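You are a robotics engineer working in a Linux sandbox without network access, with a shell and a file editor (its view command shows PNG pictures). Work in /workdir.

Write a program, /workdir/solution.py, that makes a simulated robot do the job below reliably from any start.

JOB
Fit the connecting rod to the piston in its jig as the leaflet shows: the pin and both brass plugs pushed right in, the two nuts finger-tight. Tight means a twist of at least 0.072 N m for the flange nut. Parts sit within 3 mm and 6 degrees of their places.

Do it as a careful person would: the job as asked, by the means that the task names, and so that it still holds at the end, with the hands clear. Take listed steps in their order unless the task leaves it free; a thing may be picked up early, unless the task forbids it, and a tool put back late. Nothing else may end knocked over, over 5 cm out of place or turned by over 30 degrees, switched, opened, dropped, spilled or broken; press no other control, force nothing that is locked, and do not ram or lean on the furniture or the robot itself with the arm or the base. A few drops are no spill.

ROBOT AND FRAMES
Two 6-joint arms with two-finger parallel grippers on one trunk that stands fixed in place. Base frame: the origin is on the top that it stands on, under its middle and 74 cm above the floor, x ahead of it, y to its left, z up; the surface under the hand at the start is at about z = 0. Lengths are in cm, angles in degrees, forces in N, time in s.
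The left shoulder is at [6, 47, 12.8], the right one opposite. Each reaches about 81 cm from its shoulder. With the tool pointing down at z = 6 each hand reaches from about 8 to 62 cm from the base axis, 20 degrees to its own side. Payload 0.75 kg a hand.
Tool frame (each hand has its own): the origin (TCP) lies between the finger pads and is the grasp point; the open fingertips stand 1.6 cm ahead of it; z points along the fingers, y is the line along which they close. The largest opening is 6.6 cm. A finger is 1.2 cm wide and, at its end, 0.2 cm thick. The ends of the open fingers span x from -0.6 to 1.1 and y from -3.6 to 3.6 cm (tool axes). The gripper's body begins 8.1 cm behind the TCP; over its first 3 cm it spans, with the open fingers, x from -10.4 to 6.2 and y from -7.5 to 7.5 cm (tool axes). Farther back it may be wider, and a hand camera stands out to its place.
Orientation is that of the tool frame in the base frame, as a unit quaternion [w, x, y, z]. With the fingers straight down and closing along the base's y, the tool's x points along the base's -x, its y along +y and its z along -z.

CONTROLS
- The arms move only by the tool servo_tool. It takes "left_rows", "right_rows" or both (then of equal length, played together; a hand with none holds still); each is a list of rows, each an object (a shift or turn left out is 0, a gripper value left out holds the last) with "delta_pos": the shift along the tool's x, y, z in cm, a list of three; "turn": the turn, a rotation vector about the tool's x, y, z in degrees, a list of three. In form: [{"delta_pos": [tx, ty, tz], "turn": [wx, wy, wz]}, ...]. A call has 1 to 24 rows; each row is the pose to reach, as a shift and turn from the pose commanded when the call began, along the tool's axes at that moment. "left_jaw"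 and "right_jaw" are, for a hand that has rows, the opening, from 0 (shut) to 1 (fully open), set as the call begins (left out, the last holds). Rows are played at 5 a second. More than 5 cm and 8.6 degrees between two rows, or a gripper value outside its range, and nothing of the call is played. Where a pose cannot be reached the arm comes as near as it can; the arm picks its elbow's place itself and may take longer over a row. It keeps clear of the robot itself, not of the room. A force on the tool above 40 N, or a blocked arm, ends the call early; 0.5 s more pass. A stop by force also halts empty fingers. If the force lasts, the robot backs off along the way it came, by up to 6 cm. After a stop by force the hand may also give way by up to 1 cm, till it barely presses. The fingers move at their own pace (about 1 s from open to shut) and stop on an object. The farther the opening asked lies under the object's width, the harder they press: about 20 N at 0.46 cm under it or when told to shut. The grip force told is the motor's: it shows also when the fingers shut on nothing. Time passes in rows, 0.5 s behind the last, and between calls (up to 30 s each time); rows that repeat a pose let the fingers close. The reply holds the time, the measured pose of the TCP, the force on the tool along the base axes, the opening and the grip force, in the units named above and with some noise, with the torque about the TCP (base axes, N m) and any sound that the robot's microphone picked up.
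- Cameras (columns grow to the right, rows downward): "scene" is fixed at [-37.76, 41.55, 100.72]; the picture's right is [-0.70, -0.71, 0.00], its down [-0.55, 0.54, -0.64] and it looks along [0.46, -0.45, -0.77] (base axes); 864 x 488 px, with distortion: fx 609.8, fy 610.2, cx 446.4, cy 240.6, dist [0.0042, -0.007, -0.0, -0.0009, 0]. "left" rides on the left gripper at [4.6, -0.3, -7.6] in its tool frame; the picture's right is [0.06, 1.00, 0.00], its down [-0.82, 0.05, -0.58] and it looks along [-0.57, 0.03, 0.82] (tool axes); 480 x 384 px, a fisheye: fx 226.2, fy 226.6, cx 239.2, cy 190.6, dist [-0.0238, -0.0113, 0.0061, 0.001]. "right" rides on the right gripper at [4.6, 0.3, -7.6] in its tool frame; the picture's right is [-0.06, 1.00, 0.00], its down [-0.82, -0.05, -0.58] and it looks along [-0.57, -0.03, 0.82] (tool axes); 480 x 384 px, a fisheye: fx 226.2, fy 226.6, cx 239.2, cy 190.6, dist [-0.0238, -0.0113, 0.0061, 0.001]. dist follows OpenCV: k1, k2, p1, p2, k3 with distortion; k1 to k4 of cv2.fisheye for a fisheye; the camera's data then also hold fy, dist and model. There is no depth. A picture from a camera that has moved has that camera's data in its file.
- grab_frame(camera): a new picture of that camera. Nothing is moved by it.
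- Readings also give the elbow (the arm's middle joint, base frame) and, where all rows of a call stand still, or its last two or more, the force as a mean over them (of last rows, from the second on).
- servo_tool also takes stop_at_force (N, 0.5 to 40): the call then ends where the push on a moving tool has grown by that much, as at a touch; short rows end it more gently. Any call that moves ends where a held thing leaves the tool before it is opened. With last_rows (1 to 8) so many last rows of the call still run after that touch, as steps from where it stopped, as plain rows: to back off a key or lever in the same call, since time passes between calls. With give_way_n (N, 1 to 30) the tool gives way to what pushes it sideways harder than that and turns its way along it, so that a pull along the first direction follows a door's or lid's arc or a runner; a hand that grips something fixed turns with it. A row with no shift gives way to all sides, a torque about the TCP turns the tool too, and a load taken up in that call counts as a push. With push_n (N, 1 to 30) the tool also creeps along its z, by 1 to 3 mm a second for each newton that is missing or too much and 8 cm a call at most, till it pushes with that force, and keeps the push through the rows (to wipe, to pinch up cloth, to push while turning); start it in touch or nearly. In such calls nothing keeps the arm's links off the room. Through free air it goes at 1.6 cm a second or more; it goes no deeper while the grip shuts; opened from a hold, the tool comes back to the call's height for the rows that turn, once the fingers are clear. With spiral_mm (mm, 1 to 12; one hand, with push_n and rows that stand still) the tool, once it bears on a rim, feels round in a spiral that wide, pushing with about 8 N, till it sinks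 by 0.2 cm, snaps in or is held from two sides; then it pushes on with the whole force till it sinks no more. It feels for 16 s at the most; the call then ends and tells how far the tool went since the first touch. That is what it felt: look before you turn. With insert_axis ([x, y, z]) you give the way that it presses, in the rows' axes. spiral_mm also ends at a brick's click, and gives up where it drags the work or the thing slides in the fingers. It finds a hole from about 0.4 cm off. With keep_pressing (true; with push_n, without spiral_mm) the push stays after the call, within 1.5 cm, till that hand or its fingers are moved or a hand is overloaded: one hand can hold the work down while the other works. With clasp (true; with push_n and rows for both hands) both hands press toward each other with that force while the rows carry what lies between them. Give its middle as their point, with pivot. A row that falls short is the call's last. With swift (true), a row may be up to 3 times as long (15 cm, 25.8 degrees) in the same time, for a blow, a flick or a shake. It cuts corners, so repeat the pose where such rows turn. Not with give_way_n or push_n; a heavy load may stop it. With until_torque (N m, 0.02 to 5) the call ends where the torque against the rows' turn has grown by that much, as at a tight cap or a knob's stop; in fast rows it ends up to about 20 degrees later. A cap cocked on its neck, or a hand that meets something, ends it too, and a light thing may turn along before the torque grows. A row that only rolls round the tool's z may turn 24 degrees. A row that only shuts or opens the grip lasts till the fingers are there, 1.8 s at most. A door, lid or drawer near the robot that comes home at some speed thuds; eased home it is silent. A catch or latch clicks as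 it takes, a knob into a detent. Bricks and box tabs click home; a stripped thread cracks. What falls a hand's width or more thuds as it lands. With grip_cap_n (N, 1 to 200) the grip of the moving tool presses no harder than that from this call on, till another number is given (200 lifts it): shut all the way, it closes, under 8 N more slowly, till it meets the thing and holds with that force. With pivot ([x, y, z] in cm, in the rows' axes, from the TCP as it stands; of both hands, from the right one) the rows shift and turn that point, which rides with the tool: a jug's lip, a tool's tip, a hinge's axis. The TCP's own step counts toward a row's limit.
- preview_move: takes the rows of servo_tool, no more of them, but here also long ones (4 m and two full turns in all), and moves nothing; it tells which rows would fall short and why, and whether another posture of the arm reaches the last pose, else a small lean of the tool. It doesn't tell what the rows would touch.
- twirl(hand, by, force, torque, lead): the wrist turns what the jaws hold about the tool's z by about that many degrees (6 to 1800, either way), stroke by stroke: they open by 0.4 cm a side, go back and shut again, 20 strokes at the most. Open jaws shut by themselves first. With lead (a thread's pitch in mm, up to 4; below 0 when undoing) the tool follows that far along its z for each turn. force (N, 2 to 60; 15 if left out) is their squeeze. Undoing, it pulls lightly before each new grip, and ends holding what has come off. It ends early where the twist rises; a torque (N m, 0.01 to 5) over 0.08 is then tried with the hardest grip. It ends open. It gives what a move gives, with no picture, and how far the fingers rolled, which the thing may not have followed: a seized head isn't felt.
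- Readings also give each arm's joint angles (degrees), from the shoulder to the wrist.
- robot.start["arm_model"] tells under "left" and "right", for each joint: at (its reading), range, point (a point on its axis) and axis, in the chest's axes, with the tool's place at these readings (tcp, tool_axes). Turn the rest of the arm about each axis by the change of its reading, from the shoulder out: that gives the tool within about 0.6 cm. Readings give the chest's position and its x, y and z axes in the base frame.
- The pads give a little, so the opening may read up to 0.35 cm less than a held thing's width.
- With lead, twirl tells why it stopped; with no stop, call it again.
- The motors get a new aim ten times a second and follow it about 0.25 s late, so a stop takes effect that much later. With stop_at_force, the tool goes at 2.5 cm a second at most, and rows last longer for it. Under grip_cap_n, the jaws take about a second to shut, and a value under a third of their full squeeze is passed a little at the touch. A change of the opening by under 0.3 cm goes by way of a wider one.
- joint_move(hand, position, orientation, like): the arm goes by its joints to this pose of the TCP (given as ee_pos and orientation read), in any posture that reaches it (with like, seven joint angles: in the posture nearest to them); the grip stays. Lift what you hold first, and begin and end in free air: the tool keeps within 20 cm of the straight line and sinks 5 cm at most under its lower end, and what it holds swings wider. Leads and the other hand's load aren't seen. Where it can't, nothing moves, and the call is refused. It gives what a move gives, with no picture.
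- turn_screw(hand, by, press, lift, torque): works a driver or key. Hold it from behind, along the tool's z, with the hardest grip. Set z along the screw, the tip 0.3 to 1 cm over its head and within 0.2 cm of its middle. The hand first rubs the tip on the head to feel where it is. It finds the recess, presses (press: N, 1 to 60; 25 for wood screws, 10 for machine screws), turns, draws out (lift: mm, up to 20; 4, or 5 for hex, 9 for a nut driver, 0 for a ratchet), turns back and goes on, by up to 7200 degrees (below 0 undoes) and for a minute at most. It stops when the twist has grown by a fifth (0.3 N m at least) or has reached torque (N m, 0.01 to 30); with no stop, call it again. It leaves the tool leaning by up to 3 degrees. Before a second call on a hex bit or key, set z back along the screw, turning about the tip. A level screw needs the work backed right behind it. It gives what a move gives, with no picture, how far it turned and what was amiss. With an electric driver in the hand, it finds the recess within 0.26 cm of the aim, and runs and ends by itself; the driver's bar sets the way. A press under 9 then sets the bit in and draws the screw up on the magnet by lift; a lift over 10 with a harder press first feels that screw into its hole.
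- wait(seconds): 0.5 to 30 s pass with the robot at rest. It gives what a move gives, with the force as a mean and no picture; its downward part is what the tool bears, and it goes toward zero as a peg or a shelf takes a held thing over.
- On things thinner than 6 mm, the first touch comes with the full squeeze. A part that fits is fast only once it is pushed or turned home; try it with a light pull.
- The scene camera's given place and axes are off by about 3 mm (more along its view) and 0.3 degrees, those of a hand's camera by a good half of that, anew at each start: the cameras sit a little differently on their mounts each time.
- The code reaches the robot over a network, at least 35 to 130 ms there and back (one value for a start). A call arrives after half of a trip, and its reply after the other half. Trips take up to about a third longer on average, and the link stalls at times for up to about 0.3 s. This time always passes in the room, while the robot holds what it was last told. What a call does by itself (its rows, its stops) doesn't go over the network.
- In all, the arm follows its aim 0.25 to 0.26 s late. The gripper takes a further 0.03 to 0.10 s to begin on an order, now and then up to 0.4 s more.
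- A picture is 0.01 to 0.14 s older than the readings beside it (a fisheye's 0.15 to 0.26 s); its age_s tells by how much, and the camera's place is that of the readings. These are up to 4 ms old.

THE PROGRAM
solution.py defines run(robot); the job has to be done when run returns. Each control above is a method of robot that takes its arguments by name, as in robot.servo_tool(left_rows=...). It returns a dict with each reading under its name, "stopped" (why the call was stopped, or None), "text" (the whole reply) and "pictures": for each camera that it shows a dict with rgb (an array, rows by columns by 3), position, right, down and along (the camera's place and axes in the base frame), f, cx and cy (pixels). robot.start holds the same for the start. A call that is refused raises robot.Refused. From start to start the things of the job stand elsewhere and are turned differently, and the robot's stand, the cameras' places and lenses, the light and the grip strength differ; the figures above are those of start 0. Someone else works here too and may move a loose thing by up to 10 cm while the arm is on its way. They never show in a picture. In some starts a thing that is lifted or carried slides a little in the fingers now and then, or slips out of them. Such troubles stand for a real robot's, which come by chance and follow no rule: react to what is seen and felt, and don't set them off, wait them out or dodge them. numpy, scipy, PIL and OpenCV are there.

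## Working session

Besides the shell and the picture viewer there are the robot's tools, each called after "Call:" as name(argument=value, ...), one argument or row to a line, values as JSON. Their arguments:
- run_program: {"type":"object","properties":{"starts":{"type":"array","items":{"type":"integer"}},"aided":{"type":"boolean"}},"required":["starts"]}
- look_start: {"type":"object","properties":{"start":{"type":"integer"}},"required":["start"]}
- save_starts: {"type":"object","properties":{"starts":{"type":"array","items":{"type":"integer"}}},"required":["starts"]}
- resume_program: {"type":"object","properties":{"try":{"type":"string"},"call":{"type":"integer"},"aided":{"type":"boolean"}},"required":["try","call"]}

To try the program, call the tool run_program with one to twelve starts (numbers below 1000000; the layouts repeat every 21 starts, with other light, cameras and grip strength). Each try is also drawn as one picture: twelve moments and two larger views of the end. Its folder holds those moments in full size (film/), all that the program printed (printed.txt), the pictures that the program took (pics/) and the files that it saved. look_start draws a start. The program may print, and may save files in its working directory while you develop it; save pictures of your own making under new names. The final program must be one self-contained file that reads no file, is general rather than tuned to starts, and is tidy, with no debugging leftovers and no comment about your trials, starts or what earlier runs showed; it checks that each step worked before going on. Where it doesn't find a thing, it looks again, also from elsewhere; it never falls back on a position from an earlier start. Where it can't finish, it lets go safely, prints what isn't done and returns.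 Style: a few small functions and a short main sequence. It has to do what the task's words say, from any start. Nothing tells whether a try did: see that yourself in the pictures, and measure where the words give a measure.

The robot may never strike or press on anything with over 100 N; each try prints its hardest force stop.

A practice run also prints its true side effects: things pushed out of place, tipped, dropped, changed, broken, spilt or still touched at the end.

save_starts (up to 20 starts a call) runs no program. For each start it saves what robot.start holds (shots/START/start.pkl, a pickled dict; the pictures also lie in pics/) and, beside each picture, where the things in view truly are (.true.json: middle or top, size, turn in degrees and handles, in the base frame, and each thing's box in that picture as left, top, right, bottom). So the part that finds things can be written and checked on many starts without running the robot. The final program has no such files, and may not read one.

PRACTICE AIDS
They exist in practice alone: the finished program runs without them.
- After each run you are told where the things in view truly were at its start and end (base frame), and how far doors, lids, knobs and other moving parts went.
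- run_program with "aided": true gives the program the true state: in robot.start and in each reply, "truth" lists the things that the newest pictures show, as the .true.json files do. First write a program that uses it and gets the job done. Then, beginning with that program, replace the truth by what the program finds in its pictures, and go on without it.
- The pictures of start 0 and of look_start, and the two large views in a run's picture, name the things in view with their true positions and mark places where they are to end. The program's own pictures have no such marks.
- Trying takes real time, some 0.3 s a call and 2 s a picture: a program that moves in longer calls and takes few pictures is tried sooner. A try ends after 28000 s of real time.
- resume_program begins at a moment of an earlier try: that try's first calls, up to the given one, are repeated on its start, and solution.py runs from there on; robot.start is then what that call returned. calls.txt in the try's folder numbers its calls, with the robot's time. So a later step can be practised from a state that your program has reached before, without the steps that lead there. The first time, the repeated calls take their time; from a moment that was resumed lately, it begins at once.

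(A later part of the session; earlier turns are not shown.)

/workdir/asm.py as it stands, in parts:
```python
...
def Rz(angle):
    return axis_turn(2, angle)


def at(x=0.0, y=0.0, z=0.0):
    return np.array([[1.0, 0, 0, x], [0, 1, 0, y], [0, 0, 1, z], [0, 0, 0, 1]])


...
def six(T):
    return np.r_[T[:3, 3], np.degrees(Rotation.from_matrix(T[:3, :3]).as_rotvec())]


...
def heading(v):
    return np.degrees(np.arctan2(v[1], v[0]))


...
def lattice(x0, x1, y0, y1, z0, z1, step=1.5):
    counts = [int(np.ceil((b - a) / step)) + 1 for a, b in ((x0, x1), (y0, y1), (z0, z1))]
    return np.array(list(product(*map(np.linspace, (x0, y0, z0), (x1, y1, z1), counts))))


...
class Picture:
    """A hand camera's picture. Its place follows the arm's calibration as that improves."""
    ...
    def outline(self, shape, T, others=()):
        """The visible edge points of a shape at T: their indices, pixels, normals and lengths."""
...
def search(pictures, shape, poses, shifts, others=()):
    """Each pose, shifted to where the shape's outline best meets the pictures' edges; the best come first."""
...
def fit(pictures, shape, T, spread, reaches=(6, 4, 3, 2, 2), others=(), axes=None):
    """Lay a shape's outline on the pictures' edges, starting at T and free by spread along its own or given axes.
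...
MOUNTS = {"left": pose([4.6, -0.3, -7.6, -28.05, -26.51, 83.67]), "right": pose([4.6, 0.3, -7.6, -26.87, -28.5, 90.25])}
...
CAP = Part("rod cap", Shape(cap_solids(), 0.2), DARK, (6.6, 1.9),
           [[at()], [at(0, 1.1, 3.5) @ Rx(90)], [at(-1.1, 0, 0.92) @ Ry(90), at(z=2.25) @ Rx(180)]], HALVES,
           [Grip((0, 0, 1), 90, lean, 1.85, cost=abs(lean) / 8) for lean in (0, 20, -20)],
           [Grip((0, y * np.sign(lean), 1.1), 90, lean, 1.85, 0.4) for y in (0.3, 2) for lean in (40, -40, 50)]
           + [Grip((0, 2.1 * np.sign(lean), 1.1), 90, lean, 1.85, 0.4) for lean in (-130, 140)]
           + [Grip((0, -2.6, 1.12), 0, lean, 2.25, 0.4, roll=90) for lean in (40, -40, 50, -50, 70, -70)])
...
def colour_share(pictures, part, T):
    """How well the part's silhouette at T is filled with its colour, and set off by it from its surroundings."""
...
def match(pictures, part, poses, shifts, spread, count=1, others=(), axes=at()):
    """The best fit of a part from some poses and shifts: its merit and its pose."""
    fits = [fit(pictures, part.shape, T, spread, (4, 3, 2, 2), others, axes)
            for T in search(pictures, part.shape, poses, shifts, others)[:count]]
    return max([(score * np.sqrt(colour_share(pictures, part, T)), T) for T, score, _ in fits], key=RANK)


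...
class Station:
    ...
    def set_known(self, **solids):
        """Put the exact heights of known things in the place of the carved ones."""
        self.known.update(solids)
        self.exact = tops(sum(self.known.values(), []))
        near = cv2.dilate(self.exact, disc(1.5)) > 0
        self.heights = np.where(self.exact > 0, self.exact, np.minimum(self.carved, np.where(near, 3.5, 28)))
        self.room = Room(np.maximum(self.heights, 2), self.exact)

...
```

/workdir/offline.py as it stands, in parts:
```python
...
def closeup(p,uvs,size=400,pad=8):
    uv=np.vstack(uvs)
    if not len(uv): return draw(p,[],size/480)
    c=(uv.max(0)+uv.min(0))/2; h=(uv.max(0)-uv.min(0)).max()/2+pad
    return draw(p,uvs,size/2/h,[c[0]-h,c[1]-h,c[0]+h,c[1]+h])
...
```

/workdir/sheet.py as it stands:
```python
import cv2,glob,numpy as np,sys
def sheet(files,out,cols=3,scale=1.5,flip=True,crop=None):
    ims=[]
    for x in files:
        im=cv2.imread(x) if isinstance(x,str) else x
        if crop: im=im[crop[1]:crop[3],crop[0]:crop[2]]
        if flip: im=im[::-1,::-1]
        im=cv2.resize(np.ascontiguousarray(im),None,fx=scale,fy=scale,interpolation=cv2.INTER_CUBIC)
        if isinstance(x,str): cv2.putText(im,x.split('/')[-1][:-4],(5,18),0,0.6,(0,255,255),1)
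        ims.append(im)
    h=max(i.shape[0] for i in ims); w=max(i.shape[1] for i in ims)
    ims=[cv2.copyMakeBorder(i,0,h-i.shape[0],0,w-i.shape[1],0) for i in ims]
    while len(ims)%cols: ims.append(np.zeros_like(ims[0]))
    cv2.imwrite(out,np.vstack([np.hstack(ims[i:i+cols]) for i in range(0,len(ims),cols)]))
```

```bash
cd /workdir && python - <<'E'
import pickle,glob
def kept(run):
    f=open(f'{run}/keep.pkl','rb')
    while True:
        try: yield pickle.load(f)
        except Exception: return
for run in sorted(glob.glob('runs/0[23]*_start*')):
  try: K=list(kept(run))
  except Exception: continue
  out=[]
  for n,kind,part,shots,load,fresh in K:
    if kind=='examine' and part in('rod shell','mandrel','rod cap','nut'): out+=[f"{part[-5:]}:{t['tilt']}" for t in fresh.get('rod shell',[]) if t['centre'][2]>10]
  if out: print(run,*out)
E
```

```text
runs/028_start9 shell:2 ndrel:2 d cap:0 nut:0 nut:0
runs/029_start0 shell:3 ndrel:0 d cap:0
runs/029_start3 shell:15 ndrel:8 d cap:0 nut:0 nut:0
runs/029_start4 shell:1 ndrel:3 d cap:0 nut:0
runs/029_start9 shell:8 ndrel:7 d cap:0 nut:0 nut:0
runs/034_start10 shell:0 ndrel:15 d cap:0 nut:0 nut:0
runs/034_start11 shell:9 ndrel:9 d cap:1 nut:0 nut:0
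runs/034_start12 shell:1 ndrel:0 d cap:0 nut:0 nut:0
runs/034_start14 shell:0 ndrel:6 d cap:0 nut:0 nut:0 nut:0
runs/034_start15 shell:0 ndrel:0 d cap:0 nut:0 nut:0
runs/034_start16 shell:5 ndrel:0 d cap:0 nut:0 nut:0
runs/034_start17 shell:9 ndrel:15 d cap:0 nut:0 nut:0
runs/034_start18 shell:3 ndrel:30 d cap:30 nut:30 nut:27 nut:23
runs/036_start17 nut:0
```

```bash
cd /workdir && cat src/c_pictures.py; grep -h "in hand mandrel" runs/034_start1*/log.txt runs/029*/log.txt | sed -E 's/ +/ /g' | cut -c1-120
```

```text
# ---------------------------------------------------------------- pictures

SWEEP = 32


class Picture:
    """A hand camera's picture. Its place follows the arm's calibration as that improves."""

    def __init__(self, data, arm):
        self.rgb, self.arm, self.joints, self.gap = data["rgb"], arm, arm.joints, arm.gap
        self.focal, self.centre = np.array([data["f"], data["fy"]]), np.array([data["cx"], data["cy"]])
        self.lens = [*data["dist"][::-1], 1]

    @property
    def tool(self):
        return self.arm.tool_at(self.joints)

    @property
    def camera(self):
        return self.tool @ self.arm.mount

    def project(self, X):
        """The pixels of points given in the camera's frame."""
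        r = np.hypot(X[..., :1], X[..., 1:2]) + 1e-9
        angle = np.arctan2(r, X[..., 2:])
        return self.centre + self.focal * X[..., :2] * angle * np.polyval(self.lens, angle ** 2) / r

    def pixels(self, points):
        return self.project(apply(inv(self.camera), points))

    def inside(self, pixels):
        return (abs(pixels - self.centre) < [232, 184]).all(-1) & (norm(pixels - self.centre, axis=-1) < 232)

    def outline(self, shape, T, others=()):
        """The visible edge points of a shape at T: their indices, pixels, normals and lengths."""
        to_camera = inv(self.camera)
        X, eye = apply(to_camera @ T, shape.points), (inv(T) @ self.camera)[:3, 3] - shape.points
        left, right, pixels = (shape.left * eye).sum(1) > 0, (shape.right * eye).sum(1) > 0, self.project(X)
        i = np.flatnonzero(((left != right) | (left & shape.sharp)) & self.inside(pixels))
        screens = [apply(to_camera @ T, shape.faces), *moved(inv(self.arm.mount), finger_solids(self.gap)),
                   *moved(to_camera, others)]
        i = i[~hidden(X[i], np.vstack(screens))]
        step = 100 * (self.project(X[i] + 0.01 * shape.along[i] @ (to_camera @ T)[:3, :3].T) - pixels[i])
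        return i, pixels[i], unit(step)[:, ::-1] * [-1, 1], np.minimum(norm(step, axis=1), 4)

    def silhouette(self, shape, T):
        mask = np.zeros(self.rgb.shape[:2], np.uint8)
        for corners in np.round(16 * self.pixels(apply(T, shape.faces))).astype(np.int32):
            cv2.fillConvexPoly(mask, corners, 1, shift=4)
        return mask

    @lru_cache(maxsize=4)
    def tones(self):
        """Redness, blueness and brightness against those of the green bench; NaN where the fingers are."""
        clear = cv2.circle(np.zeros(self.rgb.shape[:2], np.uint8), self.centre.astype(int), 226, 1, -1)
        for solid in moved(inv(self.arm.mount), finger_solids(self.gap)):
            rim = np.linspace(solid, np.roll(solid, 1, 1), 5).reshape(-1, 3)
            cv2.fillConvexPoly(clear, cv2.convexHull(self.project(rim).astype(np.int32)), 0)
        red, green, blue = cv2.split(np.log(cv2.GaussianBlur(self.rgb.astype(np.float32), (0, 0), 0.7) + 4))
        tones = np.dstack([red - green, blue - green, green])
        tones[cv2.erode(clear, np.ones((3, 3))) == 0] = np.nan
        bench = tones[(tones[..., 0] + tones[..., 1] < -0.2) & (green > 3.7)]
        return tones - np.median(bench, 0) if len(bench) else tones

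    def sample(self, image, points):
        """The values of an image of this picture's size at rows of points."""
        return cv2.remap(image, np.float32(self.pixels(points)), None, cv2.INTER_NEAREST, borderValue=[np.nan] * 3)

    @lru_cache(maxsize=4)
    def gradients(self):
        smooth = cv2.GaussianBlur(self.rgb.astype(np.float32), (0, 0), 0.6)
        return cv2.Sobel(smooth, -1, 1, 0, scale=1 / 8), cv2.Sobel(smooth, -1, 0, 1, scale=1 / 8)

    def edges_near(self, pixels, normals, reach):
        """The nearest strong edge along each normal, and the trust in it (0 to 1)."""
        offsets = np.arange(-reach - 0.5, reach + 0.6, 0.5)
        spots = (pixels[:, None] + offsets[:, None] * normals[:, None]).astype(np.float32)
        gx, gy = (cv2.remap(g, spots, None, cv2.INTER_CUBIC) for g in self.gradients())
        nx, ny = normals.T[:, :, None, None]
        g = np.maximum(norm(gx * nx + gy * ny, axis=2) - 0.7 * norm(gy * nx - gx * ny, axis=2), 0)
        peak = (g[:, 1:-1] > g[:, :-2]) & (g[:, 1:-1] >= g[:, 2:]) & (g[:, 1:-1] > 1.5)
        j = (peak * np.sqrt(g[:, 1:-1]) * np.exp(-(offsets[1:-1] / reach) ** 2)).argmax(1)
        rows = np.arange(len(j))
        a, b, c, found = g[rows, j], g[rows, j + 1], g[rows, j + 2], peak[rows, j]
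        shift = offsets[j + 1] + found * 0.25 * (a - c) / np.minimum(a - 2 * b + c, -1e-6)
        return pixels + shift[:, None] * normals, found * b / (b + 5)

    @lru_cache(maxsize=3)
    def edge_fields(self):
        """The strength of edges (0 to 1) across each of eight directions."""
        gx, gy = self.gradients()
        strengths = [np.maximum(norm(gx * c + gy * s, axis=2) - norm(gy * c - gx * s, axis=2), 0)
                     for c, s, _ in np.float32(circle(1, sides=16)[:8])]
        return np.array([np.pad(cv2.GaussianBlur(g / (g + 5), (0, 0), 1), SWEEP) for g in strengths])

    def votes(self, shape, T, shifts, others):
        """How much of a shape's outline meets edges after each of some shifts, and how long that outline is.

        For many shifts the outline is taken to keep its form.
        """
        i, pixels, normals, lengths = self.outline(shape, T, others)
        directions = np.round(np.arctan2(normals[:, 1], normals[:, 0]) * 8 / np.pi).astype(int) % 8
        fields, size = self.edge_fields(), 2 * SWEEP + 1
        if len(shifts) < 600:
            spots = np.clip(self.pixels(apply(T, shape.points[i]) + shifts[:, None]), 0, [479, 383])
            u, v = spots.round().astype(int).T + SWEEP
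            return lengths @ fields[directions[:, None], v, u], lengths.sum()
        votes = np.zeros((size, size), np.float32)
        for k, (u, v), length in zip(directions, pixels.round().astype(int), np.float32(lengths)):
            votes += length * fields[k][v:v + size, u:u + size]
        middle = apply(T, shape.points.mean(0))
        u, v = np.clip(self.pixels(middle + shifts) - self.pixels(middle), -SWEEP, SWEEP).round().astype(int).T
        return votes[v + SWEEP, u + SWEEP], lengths.sum()


def hidden(X, faces):
    """Which points lie behind a triangle, all in a camera's frame."""
    a, b, c = np.moveaxis(faces, 1, 0)
    normal = np.cross(b - a, c - a)
    depth = (normal * a).sum(1)
    a, b, c, normal, depth = (v[depth < -1e-9] for v in (a, b, c, normal, depth))
    X = X - 0.06 * unit(X)
    return ((X @ np.cross(a, b).T <= 0) & (X @ np.cross(b, c).T <= 0) & (X @ np.cross(c, a).T <= 0)
            & (X @ normal.T < depth)).any(1)


def search(pictures, shape, poses, shifts, others=()):
    """Each pose, shifted to where the shape's outline best meets the pictures' edges; the best come first."""
    results = []
    for T in poses:
        votes, lengths = zip(*[picture.votes(shape, T, shifts, others) for picture in pictures])
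        scores = sum(votes) / (sum(lengths) + 30)
        results.append((scores.max(), at(*shifts[scores.argmax()]) @ T))
    return [T for _, T in sorted(results, key=RANK, reverse=True)]


def robust_step(residuals, x, spread, scale):
    """Refine x against pixel residuals and a prior about zero; also gives the information on x."""
    r = residuals(x)
    J = np.array([residuals(x + d) - r for d in 1e-4 * np.eye(len(x))]).T / 1e-4
    prior, step = np.diag(1 / np.square(spread)), np.zeros(len(x))
    for _ in range(6):
        weighted = J.T / (1 + ((r + J @ step) / scale) ** 2)
        step = -np.linalg.solve(weighted @ J + prior, weighted @ r + prior @ x)
    return x + step, weighted @ J


def fit(pictures, shape, T, spread, reaches=(6, 4, 3, 2, 2), others=(), axes=None):
    """Lay a shape's outline on the pictures' edges, starting at T and free by spread along its own or given axes.

    Gives the pose, how well the outline is borne out (0 to 1) and the information on the pose.
    """
    frame = T.copy()
    frame[:3, :3] = (T if axes is None else axes)[:3, :3]
    rest = inv(frame) @ T
    x, score, information = np.zeros(6), 0, np.zeros((6, 6))
    for reach in reaches:
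        matches, support, total = [], 0, 30
        for picture in pictures:
            i, pixels, normals, lengths = picture.outline(shape, frame @ pose(x) @ rest, others)
            if len(i):
                found, trust = picture.edges_near(pixels, normals, reach)
                weights = normals * np.sqrt(lengths * trust / 2)[:, None]
                matches.append((picture, inv(picture.camera) @ frame, apply(rest, shape.points[i]), found, weights))
                support += lengths * trust @ np.exp(-((found - pixels) ** 2).sum(1) / 1.5)
                total += lengths.sum()
        if not matches:
            break
        score = support / total
        x, information = robust_step(lambda x: np.concatenate([
            ((picture.project(apply(seen @ pose(x), points)) - found) * weights).sum(1)
            for picture, seen, points, found, weights in matches]), x, spread, reach / 5)
    return frame @ pose(x) @ rest, score, information


def find_mount(pictures):
    """Where the camera really sits on the hand, from the outline of the open fingers."""
    first = pictures[0]
    corners = np.array([[-2.17, 0.55, -4], [-0.17, 0, 1.6], [0.8, 0, 1.6], [0.8, 0.22, 1.6], [1.92, 2.63, -4]])
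    corners[:, 1] += np.mean([picture.gap for picture in pictures]) / 2
    runs = [(0, np.linspace(0.02, 0.95, 24)), (1, np.linspace(0.15, 0.85, 10)), (3, np.linspace(0.03, 0.6, 16))]
    points = np.array([[corners[i] + (corners[i + 1] - corners[i]) * (t + dt) for i, ts in runs for t in ts]
                       for dt in (0, 0.001)])
    points = np.concatenate([points, points * [1, -1, 1]], 1)

    def pixels(x):
        return first.project(apply(inv(first.arm.mount @ pose(x)), points))

    x = np.zeros(6)
    for reach in (12, 8, 6, 4, 3, 2, 2):
        here, ahead = pixels(x)
        normals = unit(ahead - here)[:, ::-1] * [-1, 1]
        found, trust = map(np.array, zip(*[picture.edges_near(here, normals, reach) for picture in pictures]))
        weights = np.sqrt(trust / len(pictures))
        x, _ = robust_step(lambda x: (weights * ((pixels(x)[0] - found) * normals).sum(-1)).ravel(),
                           x, [0.15] * 3 + [0.2] * 3, reach / 4)
    return first.arm.mount @ pose(x)


[515 997s] in hand mandrel 2.72 [ 0.45 -0.04 0.06 0.96 0.44 -0.11 0.07 -4.06] True TRUE [([14.2, -30.0, 6.8], -100.0, 2)
[518 1004s] in hand mandrel 2.72 [ 0.43 0.02 -0. 0.56 0.43 0.21 -0.03 16.36] True TRUE [([35.6, 2.7, 4.8], -60.0, 59)]
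[548 1070s] in hand mandrel 2.71 [ 0.44 0.01 0.05 0.46 0.44 0.15 0.04 14.38] True TRUE [([35.9, 2.9, 5.4], -59.0, 57)]
[551 1075s] in hand mandrel 2.71 [ 0.45 -0.02 0. 0.61 0.44 0.05 0.02 7.7 ] True TRUE [([16.0, 4.8, 19.6], -89.0, 36)]
[451 855s] in hand mandrel 2.72 [ 0.22 0.02 -0.1 -0.05 0.43 0.32 0.09 -9.16] False TRUE [([6.7, 10.3, 6.8], 117.0, 11)]
[455 864s] in hand mandrel 2.72 [ 0.47 0.02 -0.05 -0.73 0.48 -0.1 -0.2 -18.01] True TRUE [([19.1, -4.7, 19.7], -90.0, 19
[636 1294s] in hand mandrel 2.69 [ 0.45 -0.05 0.04 0.83 0.45 0.14 0.08 16.87] True TRUE [([14.0, -9.1, 5.6], 163.0, 2)]
[639 1299s] in hand mandrel 2.69 [ 0.48 0.01 -0.03 0.05 0.48 0.19 -0.02 15.92] True TRUE [([15.8, -0.1, 19.6], 91.0, 1)]
[476 918s] in hand mandrel 2.75 [ 0.39 -0.07 0.07 0.45 0.4 0.1 0.1 18.68] True TRUE [([30.6, 0.8, 5.5], -176.0, 2)]
[479 925s] in hand mandrel 2.75 [0.43 0.03 0.11 0.25 0.43 0.05 0.13 4.13] True TRUE [([16.3, 0.2, 19.1], -91.0, 18)]
[369 690s] in hand mandrel 2.7 [ 0.46 -0.04 0.03 0.79 0.47 -0.01 0.04 3.24] True TRUE [([30.4, 11.4, 5.8], 29.0, 101)]
[372 698s] in hand mandrel 2.7 [ 0.47 -0.01 0.02 0.51 0.47 0. 0.03 1.96] True TRUE [([14.2, -0.1, 19.1], -90.0, 123)]
[368 686s] in hand mandrel 3.23 [ 0.6 0.09 -0.07 0.83 0.65 0.11 -0.06 1.73] True TRUE [([24.5, 29.3, 6.7], -90.0, 13)]
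[371 690s] in hand mandrel 3.23 [ 0.62 0.01 -0.07 -0.38 0.62 0.02 -0.08 -0.34] True TRUE [([25.3, -4.3, 3.5], -150.0, 14
[417 789s] in hand mandrel 2.73 [ 0.46 0.01 0.07 0.75 0.46 0.22 0.02 18.25] True TRUE [([24.6, -6.1, 5.7], -166.0, 90)]
[420 795s] in hand mandrel 2.73 [ 0.47 0.01 0.01 0.38 0.47 -0.08 0.03 -8.21] True TRUE [([14.5, -9.9, 19.5], -90.0, 112)
[435 813s] in hand mandrel 2.71 [ 0.36 0.06 -0.1 0.7 0.37 0.2 -0.29 1.93] True TRUE [([17.3, -38.8, 6.8], -170.0, 1)]
[439 825s] in hand mandrel 2.71 [ 0.39 0.09 -0.18 0.33 0.4 0.18 -0.2 5.68] True TRUE [([16.5, 0.2, 19.4], 89.0, 40)]
[344 647s] in hand mandrel 2.72 [ 0.26 0.14 0.01 0.06 0.41 0.46 -0.22 -18.59] False TRUE [([11.4, 25.7, 6.4], 178.0, 22)
[347 654s] in hand mandrel 2.72 [ 0.48 0.01 -0.02 0.65 0.49 0.06 0.03 3.63] True TRUE [([27.9, -0.8, 4.0], -1.0, 7)]
[377 708s] in hand mandrel 2.74 [ 0.14 -0.05 0.04 0.04 0.22 -0.46 0.02 18.09] False TRUE [([27.6, 0.3, 5.2], 3.0, 72)]
[380 715s] in hand mandrel 2.74 [ 0.21 0.06 0.12 0.07 0.25 -0.59 -0.26 18. ] False TRUE [([13.3, -9.8, 19.9], 91.0, 54)]
[764 1648s] in hand mandrel 2.74 [ 0.46 0.03 -0.04 1.24 0.47 0.04 -0.04 2.06] True TRUE [([16.8, -35.4, 6.8], -5.0, 11)]
[767 1654s] in hand mandrel 2.74 [ 0.47 0.01 -0.03 0.72 0.47 0.19 -0.07 16.13] True TRUE [([16.5, -5.0, 20.1], 89.0, 12)
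[567 1070s] in hand mandrel 2.73 [ 0.42 -0.08 0.04 0.78 0.42 -0.02 0.08 5.09] True TRUE [([0.5, -19.1, 6.3], -156.0, 2)]
[570 1076s] in hand mandrel 2.73 [ 0.45 0.01 -0. 0.7 0.45 0.19 -0.05 16. ] True TRUE [([16.2, 0.2, 19.5], -90.0, 19)]
[745 1705s] in hand mandrel 2.76 [ 0.42 -0.05 0.03 0.47 0.42 0.04 0.06 7.32] True TRUE [([7.1, -33.3, 6.7], 28.0, 1)]
[748 1712s] in hand mandrel 2.76 [0.43 0.02 0.03 0.46 0.43 0.04 0.03 2.18] True TRUE [([10.8, 5.1, 18.9], -90.0, 20)]
[381 778s] in hand mandrel 2.72 [ 0.42 0.01 0.07 0.87 0.44 -0.13 0.1 -11.67] True TRUE [([26.9, -31.5, 6.4], 60.0, 1)]
[384 784s] in hand mandrel 2.72 [ 0.45 0. 0.02 1.06 0.45 0.16 -0.01 17.05] True TRUE [([16.3, 0.1, 19.5], 90.0, 1)]
```

```bash
cd /workdir && sed -n '/STEP mandrel/,/STEP rod cap/p' runs/034_start18/log.txt | grep -E "spot|choose|last look|gripped|in hand|inserted" | sed -E 's/ +/ /g' | cut -c1-170; python - <<'E'
import re,glob,numpy as np,collections
D=collections.defaultdict(list)
for f in sorted(glob.glob('runs/03[0-4]_start*/log.txt')+glob.glob('runs/029_start*/log.txt')):
    for l in open(f):
        m=re.search(r'\[(\d+) \d+s\] in hand ([a-z ]+) (\S+) \[([^\]]*)\] (\w+)',l)
        if m:
            v=np.array(m[4].split(),float); D[m[2]].append((v[0] if m[5]=='True' else v[4],f[5:16],m[1]))
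for k,v in D.items(): v.sort(); print(k,len(v),np.median([x[0] for x in v]),[(float(a),b,c) for a,b,c in v[:6]])
E
```

```text
[331 626s] spot mandrel 0.7 0.42 0 [12.53 24.4 1.75 0.02 0.72 -0.22]
[331 626s] choose mandrel 10.73 ('left', 0, array([28.5, -1. , 1.7, 0. , 0. , 0. ]))
[333 632s] last look mandrel 0.41 [0.02 0. 0.02] [ 0.02 0.09 -0.03] TRUE [([11.8, 24.4, 1.7], 180.0, 0)]
[342 646s] gripped mandrel 2.72 [ 0.05 0.23 -0.05 -0.35 -0.15 -0.56]
[344 647s] in hand mandrel 2.72 [ 0.26 0.14 0.01 0.06 0.41 0.46 -0.22 -18.59] False TRUE [([11.4, 25.7, 6.4], 178.0, 22)]
[347 654s] in hand mandrel 2.72 [ 0.48 0.01 -0.02 0.65 0.49 0.06 0.03 3.63] True TRUE [([27.9, -0.8, 4.0], -1.0, 7)]
[354 665s] inserted mandrel -0.04 (0, 0) [ 0.14 0.89 -1.01] [ 0.15 -0.12 0.06] TRUE [([27.9, -1.1, 1.8], 0.0, 8)]
[362 681s] spot mandrel 0.75 0.38 0 [ 28.62 -1.07 1.7 -0.49 -0.02 -179.84]
[362 681s] choose mandrel 0.04 ('right', 0, False)
[365 692s] last look mandrel 0.49 [-0.27 0.18 0.04] [ 0.1 -0.28 0.81] TRUE [([27.9, -1.0, 1.7], 1.0, 11)]
[375 707s] gripped mandrel 2.74 [-0.01 -0.01 -0.06 0.21 -0.08 0.24]
[377 708s] in hand mandrel 2.74 [ 0.14 -0.05 0.04 0.04 0.22 -0.46 0.02 18.09] False TRUE [([27.6, 0.3, 5.2], 3.0, 72)]
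[380 715s] in hand mandrel 2.74 [ 0.21 0.06 0.12 0.07 0.25 -0.59 -0.26 18. ] False TRUE [([13.3, -9.8, 19.9], 91.0, 54)]
[389 728s] inserted mandrel 0.03 (0, 0) [ 0.07 -0.42 -1.07] [ 0.05 -0.05 0.08] TRUE [([13.8, -9.9, 17.3], 91.0, 36)]
connecting rod 51 0.5 [(0.34, '034_start15', '56'), (0.4, '029_start0/', '111'), (0.44, '029_start0/', '91'), (0.45, '029_start0/', '140'), (0.45, '029_start6/', '55'), (0.45, '034_start15', '52')]
pin 62 0.5 [(0.37, '029_start0/', '360'), (0.37, '029_start4/', '261'), (0.4, '029_start0/', '266'), (0.41, '034_start11', '112'), (0.41, '034_start17', '104'), (0.41, '034_start17', '108')]
plug 199 0.48 [(0.34, '034_start17', '273'), (0.35, '029_start4/', '499'), (0.38, '029_start4/', '442'), (0.38, '029_start4/', '503'), (0.38, '029_start4/', '533'), (0.38, '029_start4/', '536')]
rod shell 44 0.58 [(0.36, '029_start3/', '528'), (0.42, '034_start17', '384'), (0.45, '034_start10', '473'), (0.45, '034_start12', '535'), (0.47, '029_start4/', '661'), (0.48, '034_start12', '506')]
mandrel 30 0.45 [(0.22, '034_start18', '377'), (0.25, '034_start18', '380'), (0.36, '034_start17', '435'), (0.39, '034_start14', '476'), (0.39, '034_start17', '439'), (0.41, '034_start18', '344')]
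rod cap 34 0.565 [(0.49, '034_start17', '478'), (0.5, '034_start18', '453'), (0.51, '034_start18', '456'), (0.52, '034_start11', '529'), (0.53, '029_start4/', '787'), (0.54, '029_start4/', '812')]
nut 83 0.47 [(0.33, '034_start14', '752'), (0.35, '029_start4/', '1105'), (0.36, '029_start4/', '1197'), (0.36, '029_start4/', '1200'), (0.36, '029_start4/', '1228'), (0.36, '029_start4/', '1231')]
```

```bash
cd /workdir && grep -n "spot rod cap 0.44" -B12 runs/034_start18/log.txt | cut -c1-100 | tail -8; grep -n grab_frame runs/034_start18/calls.txt | sed -n '/ 8[0-9][0-9]\./p' | head; python - <<'E'
import json,glob
fs=sorted(glob.glob('/workdir/runs/034_start18/pics/*.json'))
print(len(fs)); 
for f in fs:
    d=json.load(open(f))
    if 'time_s' in d and 805<d['time_s']<835: print(f,d['time_s'])
print(d.keys())
E
```

```text
450-[430 808s] inserted rod cap -0.11 (0, 0) [-0.08 -0.07  0.48] [-0.11  0.14 -0.01] TRUE [([27.8, -
451-[432 811s] look for rod cap [ 28.49 -14.83   1.17]
452-[432 811s] views right [0.   0.   0.88]
453-[432 811s] route 21 0.0 0.0
454-[433 818s] route 21 0.0 0.0
455-[435 823s] route 13 0.0 0.0
456-[437 826s] route 21 0.0 0.0
457:[439 832s] spot rod cap 0.44 0.28 0 [ 28.25 -14.79   2.23  46.48 169.37  -2.28]
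435:435 822.8 s grab_frame
437:437 826.5 s grab_frame
439:439 831.7 s grab_frame
442:442 843.0 s grab_frame
453:453 857.7 s grab_frame
456:456 865.5 s grab_frame
467:467 886.7 s grab_frame
469:469 890.4 s grab_frame
471:471 894.0 s grab_frame
152
dict_keys(['position', 'right', 'down', 'along', 'f', 'cx', 'cy', 'fy', 'dist', 'model', 'age_s'])
```

```bash
cd /workdir && cat >> offline.py <<'E'
def checkpoint(run,k):
    n,st,done=pickle.load(open(f'/workdir/runs/{run}/cp{k}.pkl','rb')); st.set_known(); return st
def pictures_of(run,calls,st,gap=6.58):
    """Pictures of some calls, with the calibrated arms of a station"""
    grabs=[int(l.split()[0]) for l in open(f'/workdir/runs/{run}/calls.txt') if 'grab_frame' in l]
    files=sorted([f for f in glob.glob(f'/workdir/runs/{run}/pics/*.json') if not f.split('/')[-1].startswith('000_')],key=lambda f:int(f.split('/')[-1].split('_')[0]))
    assert len(files)==len(grabs),(len(files),len(grabs)); pics=[]
    for c in calls:
        f=files[grabs.index(c)]; n=f.split('_')[-1][:-5]
        d=json.load(open(f)); d['rgb']=cv2.imread(f[:-5]+'.png')[:,:,::-1].copy(); C=np.eye(4); C[:3]=np.array([d['right'],d['down'],d['along'],d['position']]).T
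        T=C@inv(MOUNTS[n]); x,y,z,w=Rotation.from_matrix(T[:3,:3]).as_quat(); a=st.arms[n=='right']
        a.reply={n+'_orientation':[w,x,y,z],n+'_ee_pos':T[:3,3],n+'_gripper_width':gap}; p=Picture(d,a); p.file=f; pics.append(p)
    return pics
E
cat > t_cap.py <<'E'
from offline import *
st=checkpoint('034_start18',6); P=pictures_of('034_start18',[435,437,439],st)
part=CAP; ims=[]
for place in([28.3,-14.8],[28.6,-14.5],[28,-15.2]):
  shifts, level = lattice(-1.1, 1.1, -1.1, 1.1, -0.1, 1.5, 0.1), [0.3, 0.3, 0.3, 0.5, 0.5, 10]
  for lay in sum(part.lays,[]):
    poses=[at(*place[:2]) @ Rz(yaw) @ lay for yaw in range(0, 360, 20)]
    m,T=match(P,part,poses,shifts,level,2); print(place,round(m,3),six(T),heading(T[:,1]))
    if place[0]==28.3: ims+=[closeup(p,[p.outline(part.shape,T)[1]],300) for p in P]
T=at(28.3,-14.8)@Rz(-30); F,s,_=fit(P,part.shape,T,level,(4,3,2,2)); print(s,colour_share(P,part,F),six(F))
cv2.imwrite('tmp/a.png',np.vstack([np.hstack([cv2.resize(i,(300,300)) for i in ims[k:k+3]]) for k in(0,9)]))
E
python t_cap.py
```

```text
[28.3, -14.8] 0.23 [ 27.88 -14.51  -0.06   0.17  -0.14 155.44] -114.56152819406014
[28.3, -14.8] 0.103 [ 28.43 -13.97   3.48  88.6  -19.24 -18.85] -176.01705014422316
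[28.3, -14.8] 0.18 [  29.21  -15.4     1.28 -107.11   34.5   106.74] -125.63807901821642
[28.3, -14.8] 0.229 [ 28.36 -14.8    2.2  171.38 -54.91   0.06] -125.52886718773634
[28.6, -14.5] 0.201 [ 27.8  -14.48  -0.05   0.08  -0.23 156.97] -113.0339209443859
[28.6, -14.5] 0.103 [ 28.43 -13.97   3.48  88.6  -19.24 -18.85] -176.01705014422316
[28.6, -14.5] 0.161 [ 26.95 -14.12   1.28  18.33  88.68 -18.23] 66.70151506826147
[28.6, -14.5] 0.236 [ 28.35 -14.79   2.2  171.57 -54.04   0.18] -124.96444299705374
[28, -15.2] 0.196 [ 27.75 -14.46  -0.06   0.14  -0.33 158.06] -111.94191268985297
[28, -15.2] 0.111 [ 27.8  -15.02   3.34  34.21 105.65 107.29] -135.50209320045136
[28, -15.2] 0.18 [  29.21  -15.4     1.28 -107.11   34.5   106.74] -125.63807901852132
[28, -15.2] 0.232 [ 28.36 -14.8    2.2  171.42 -54.62   0.11] -125.34871404829315
0.5942101146212583 0.43445262 [ 28.11 -14.65  -0.07  -0.19   0.43 -29.93]
```

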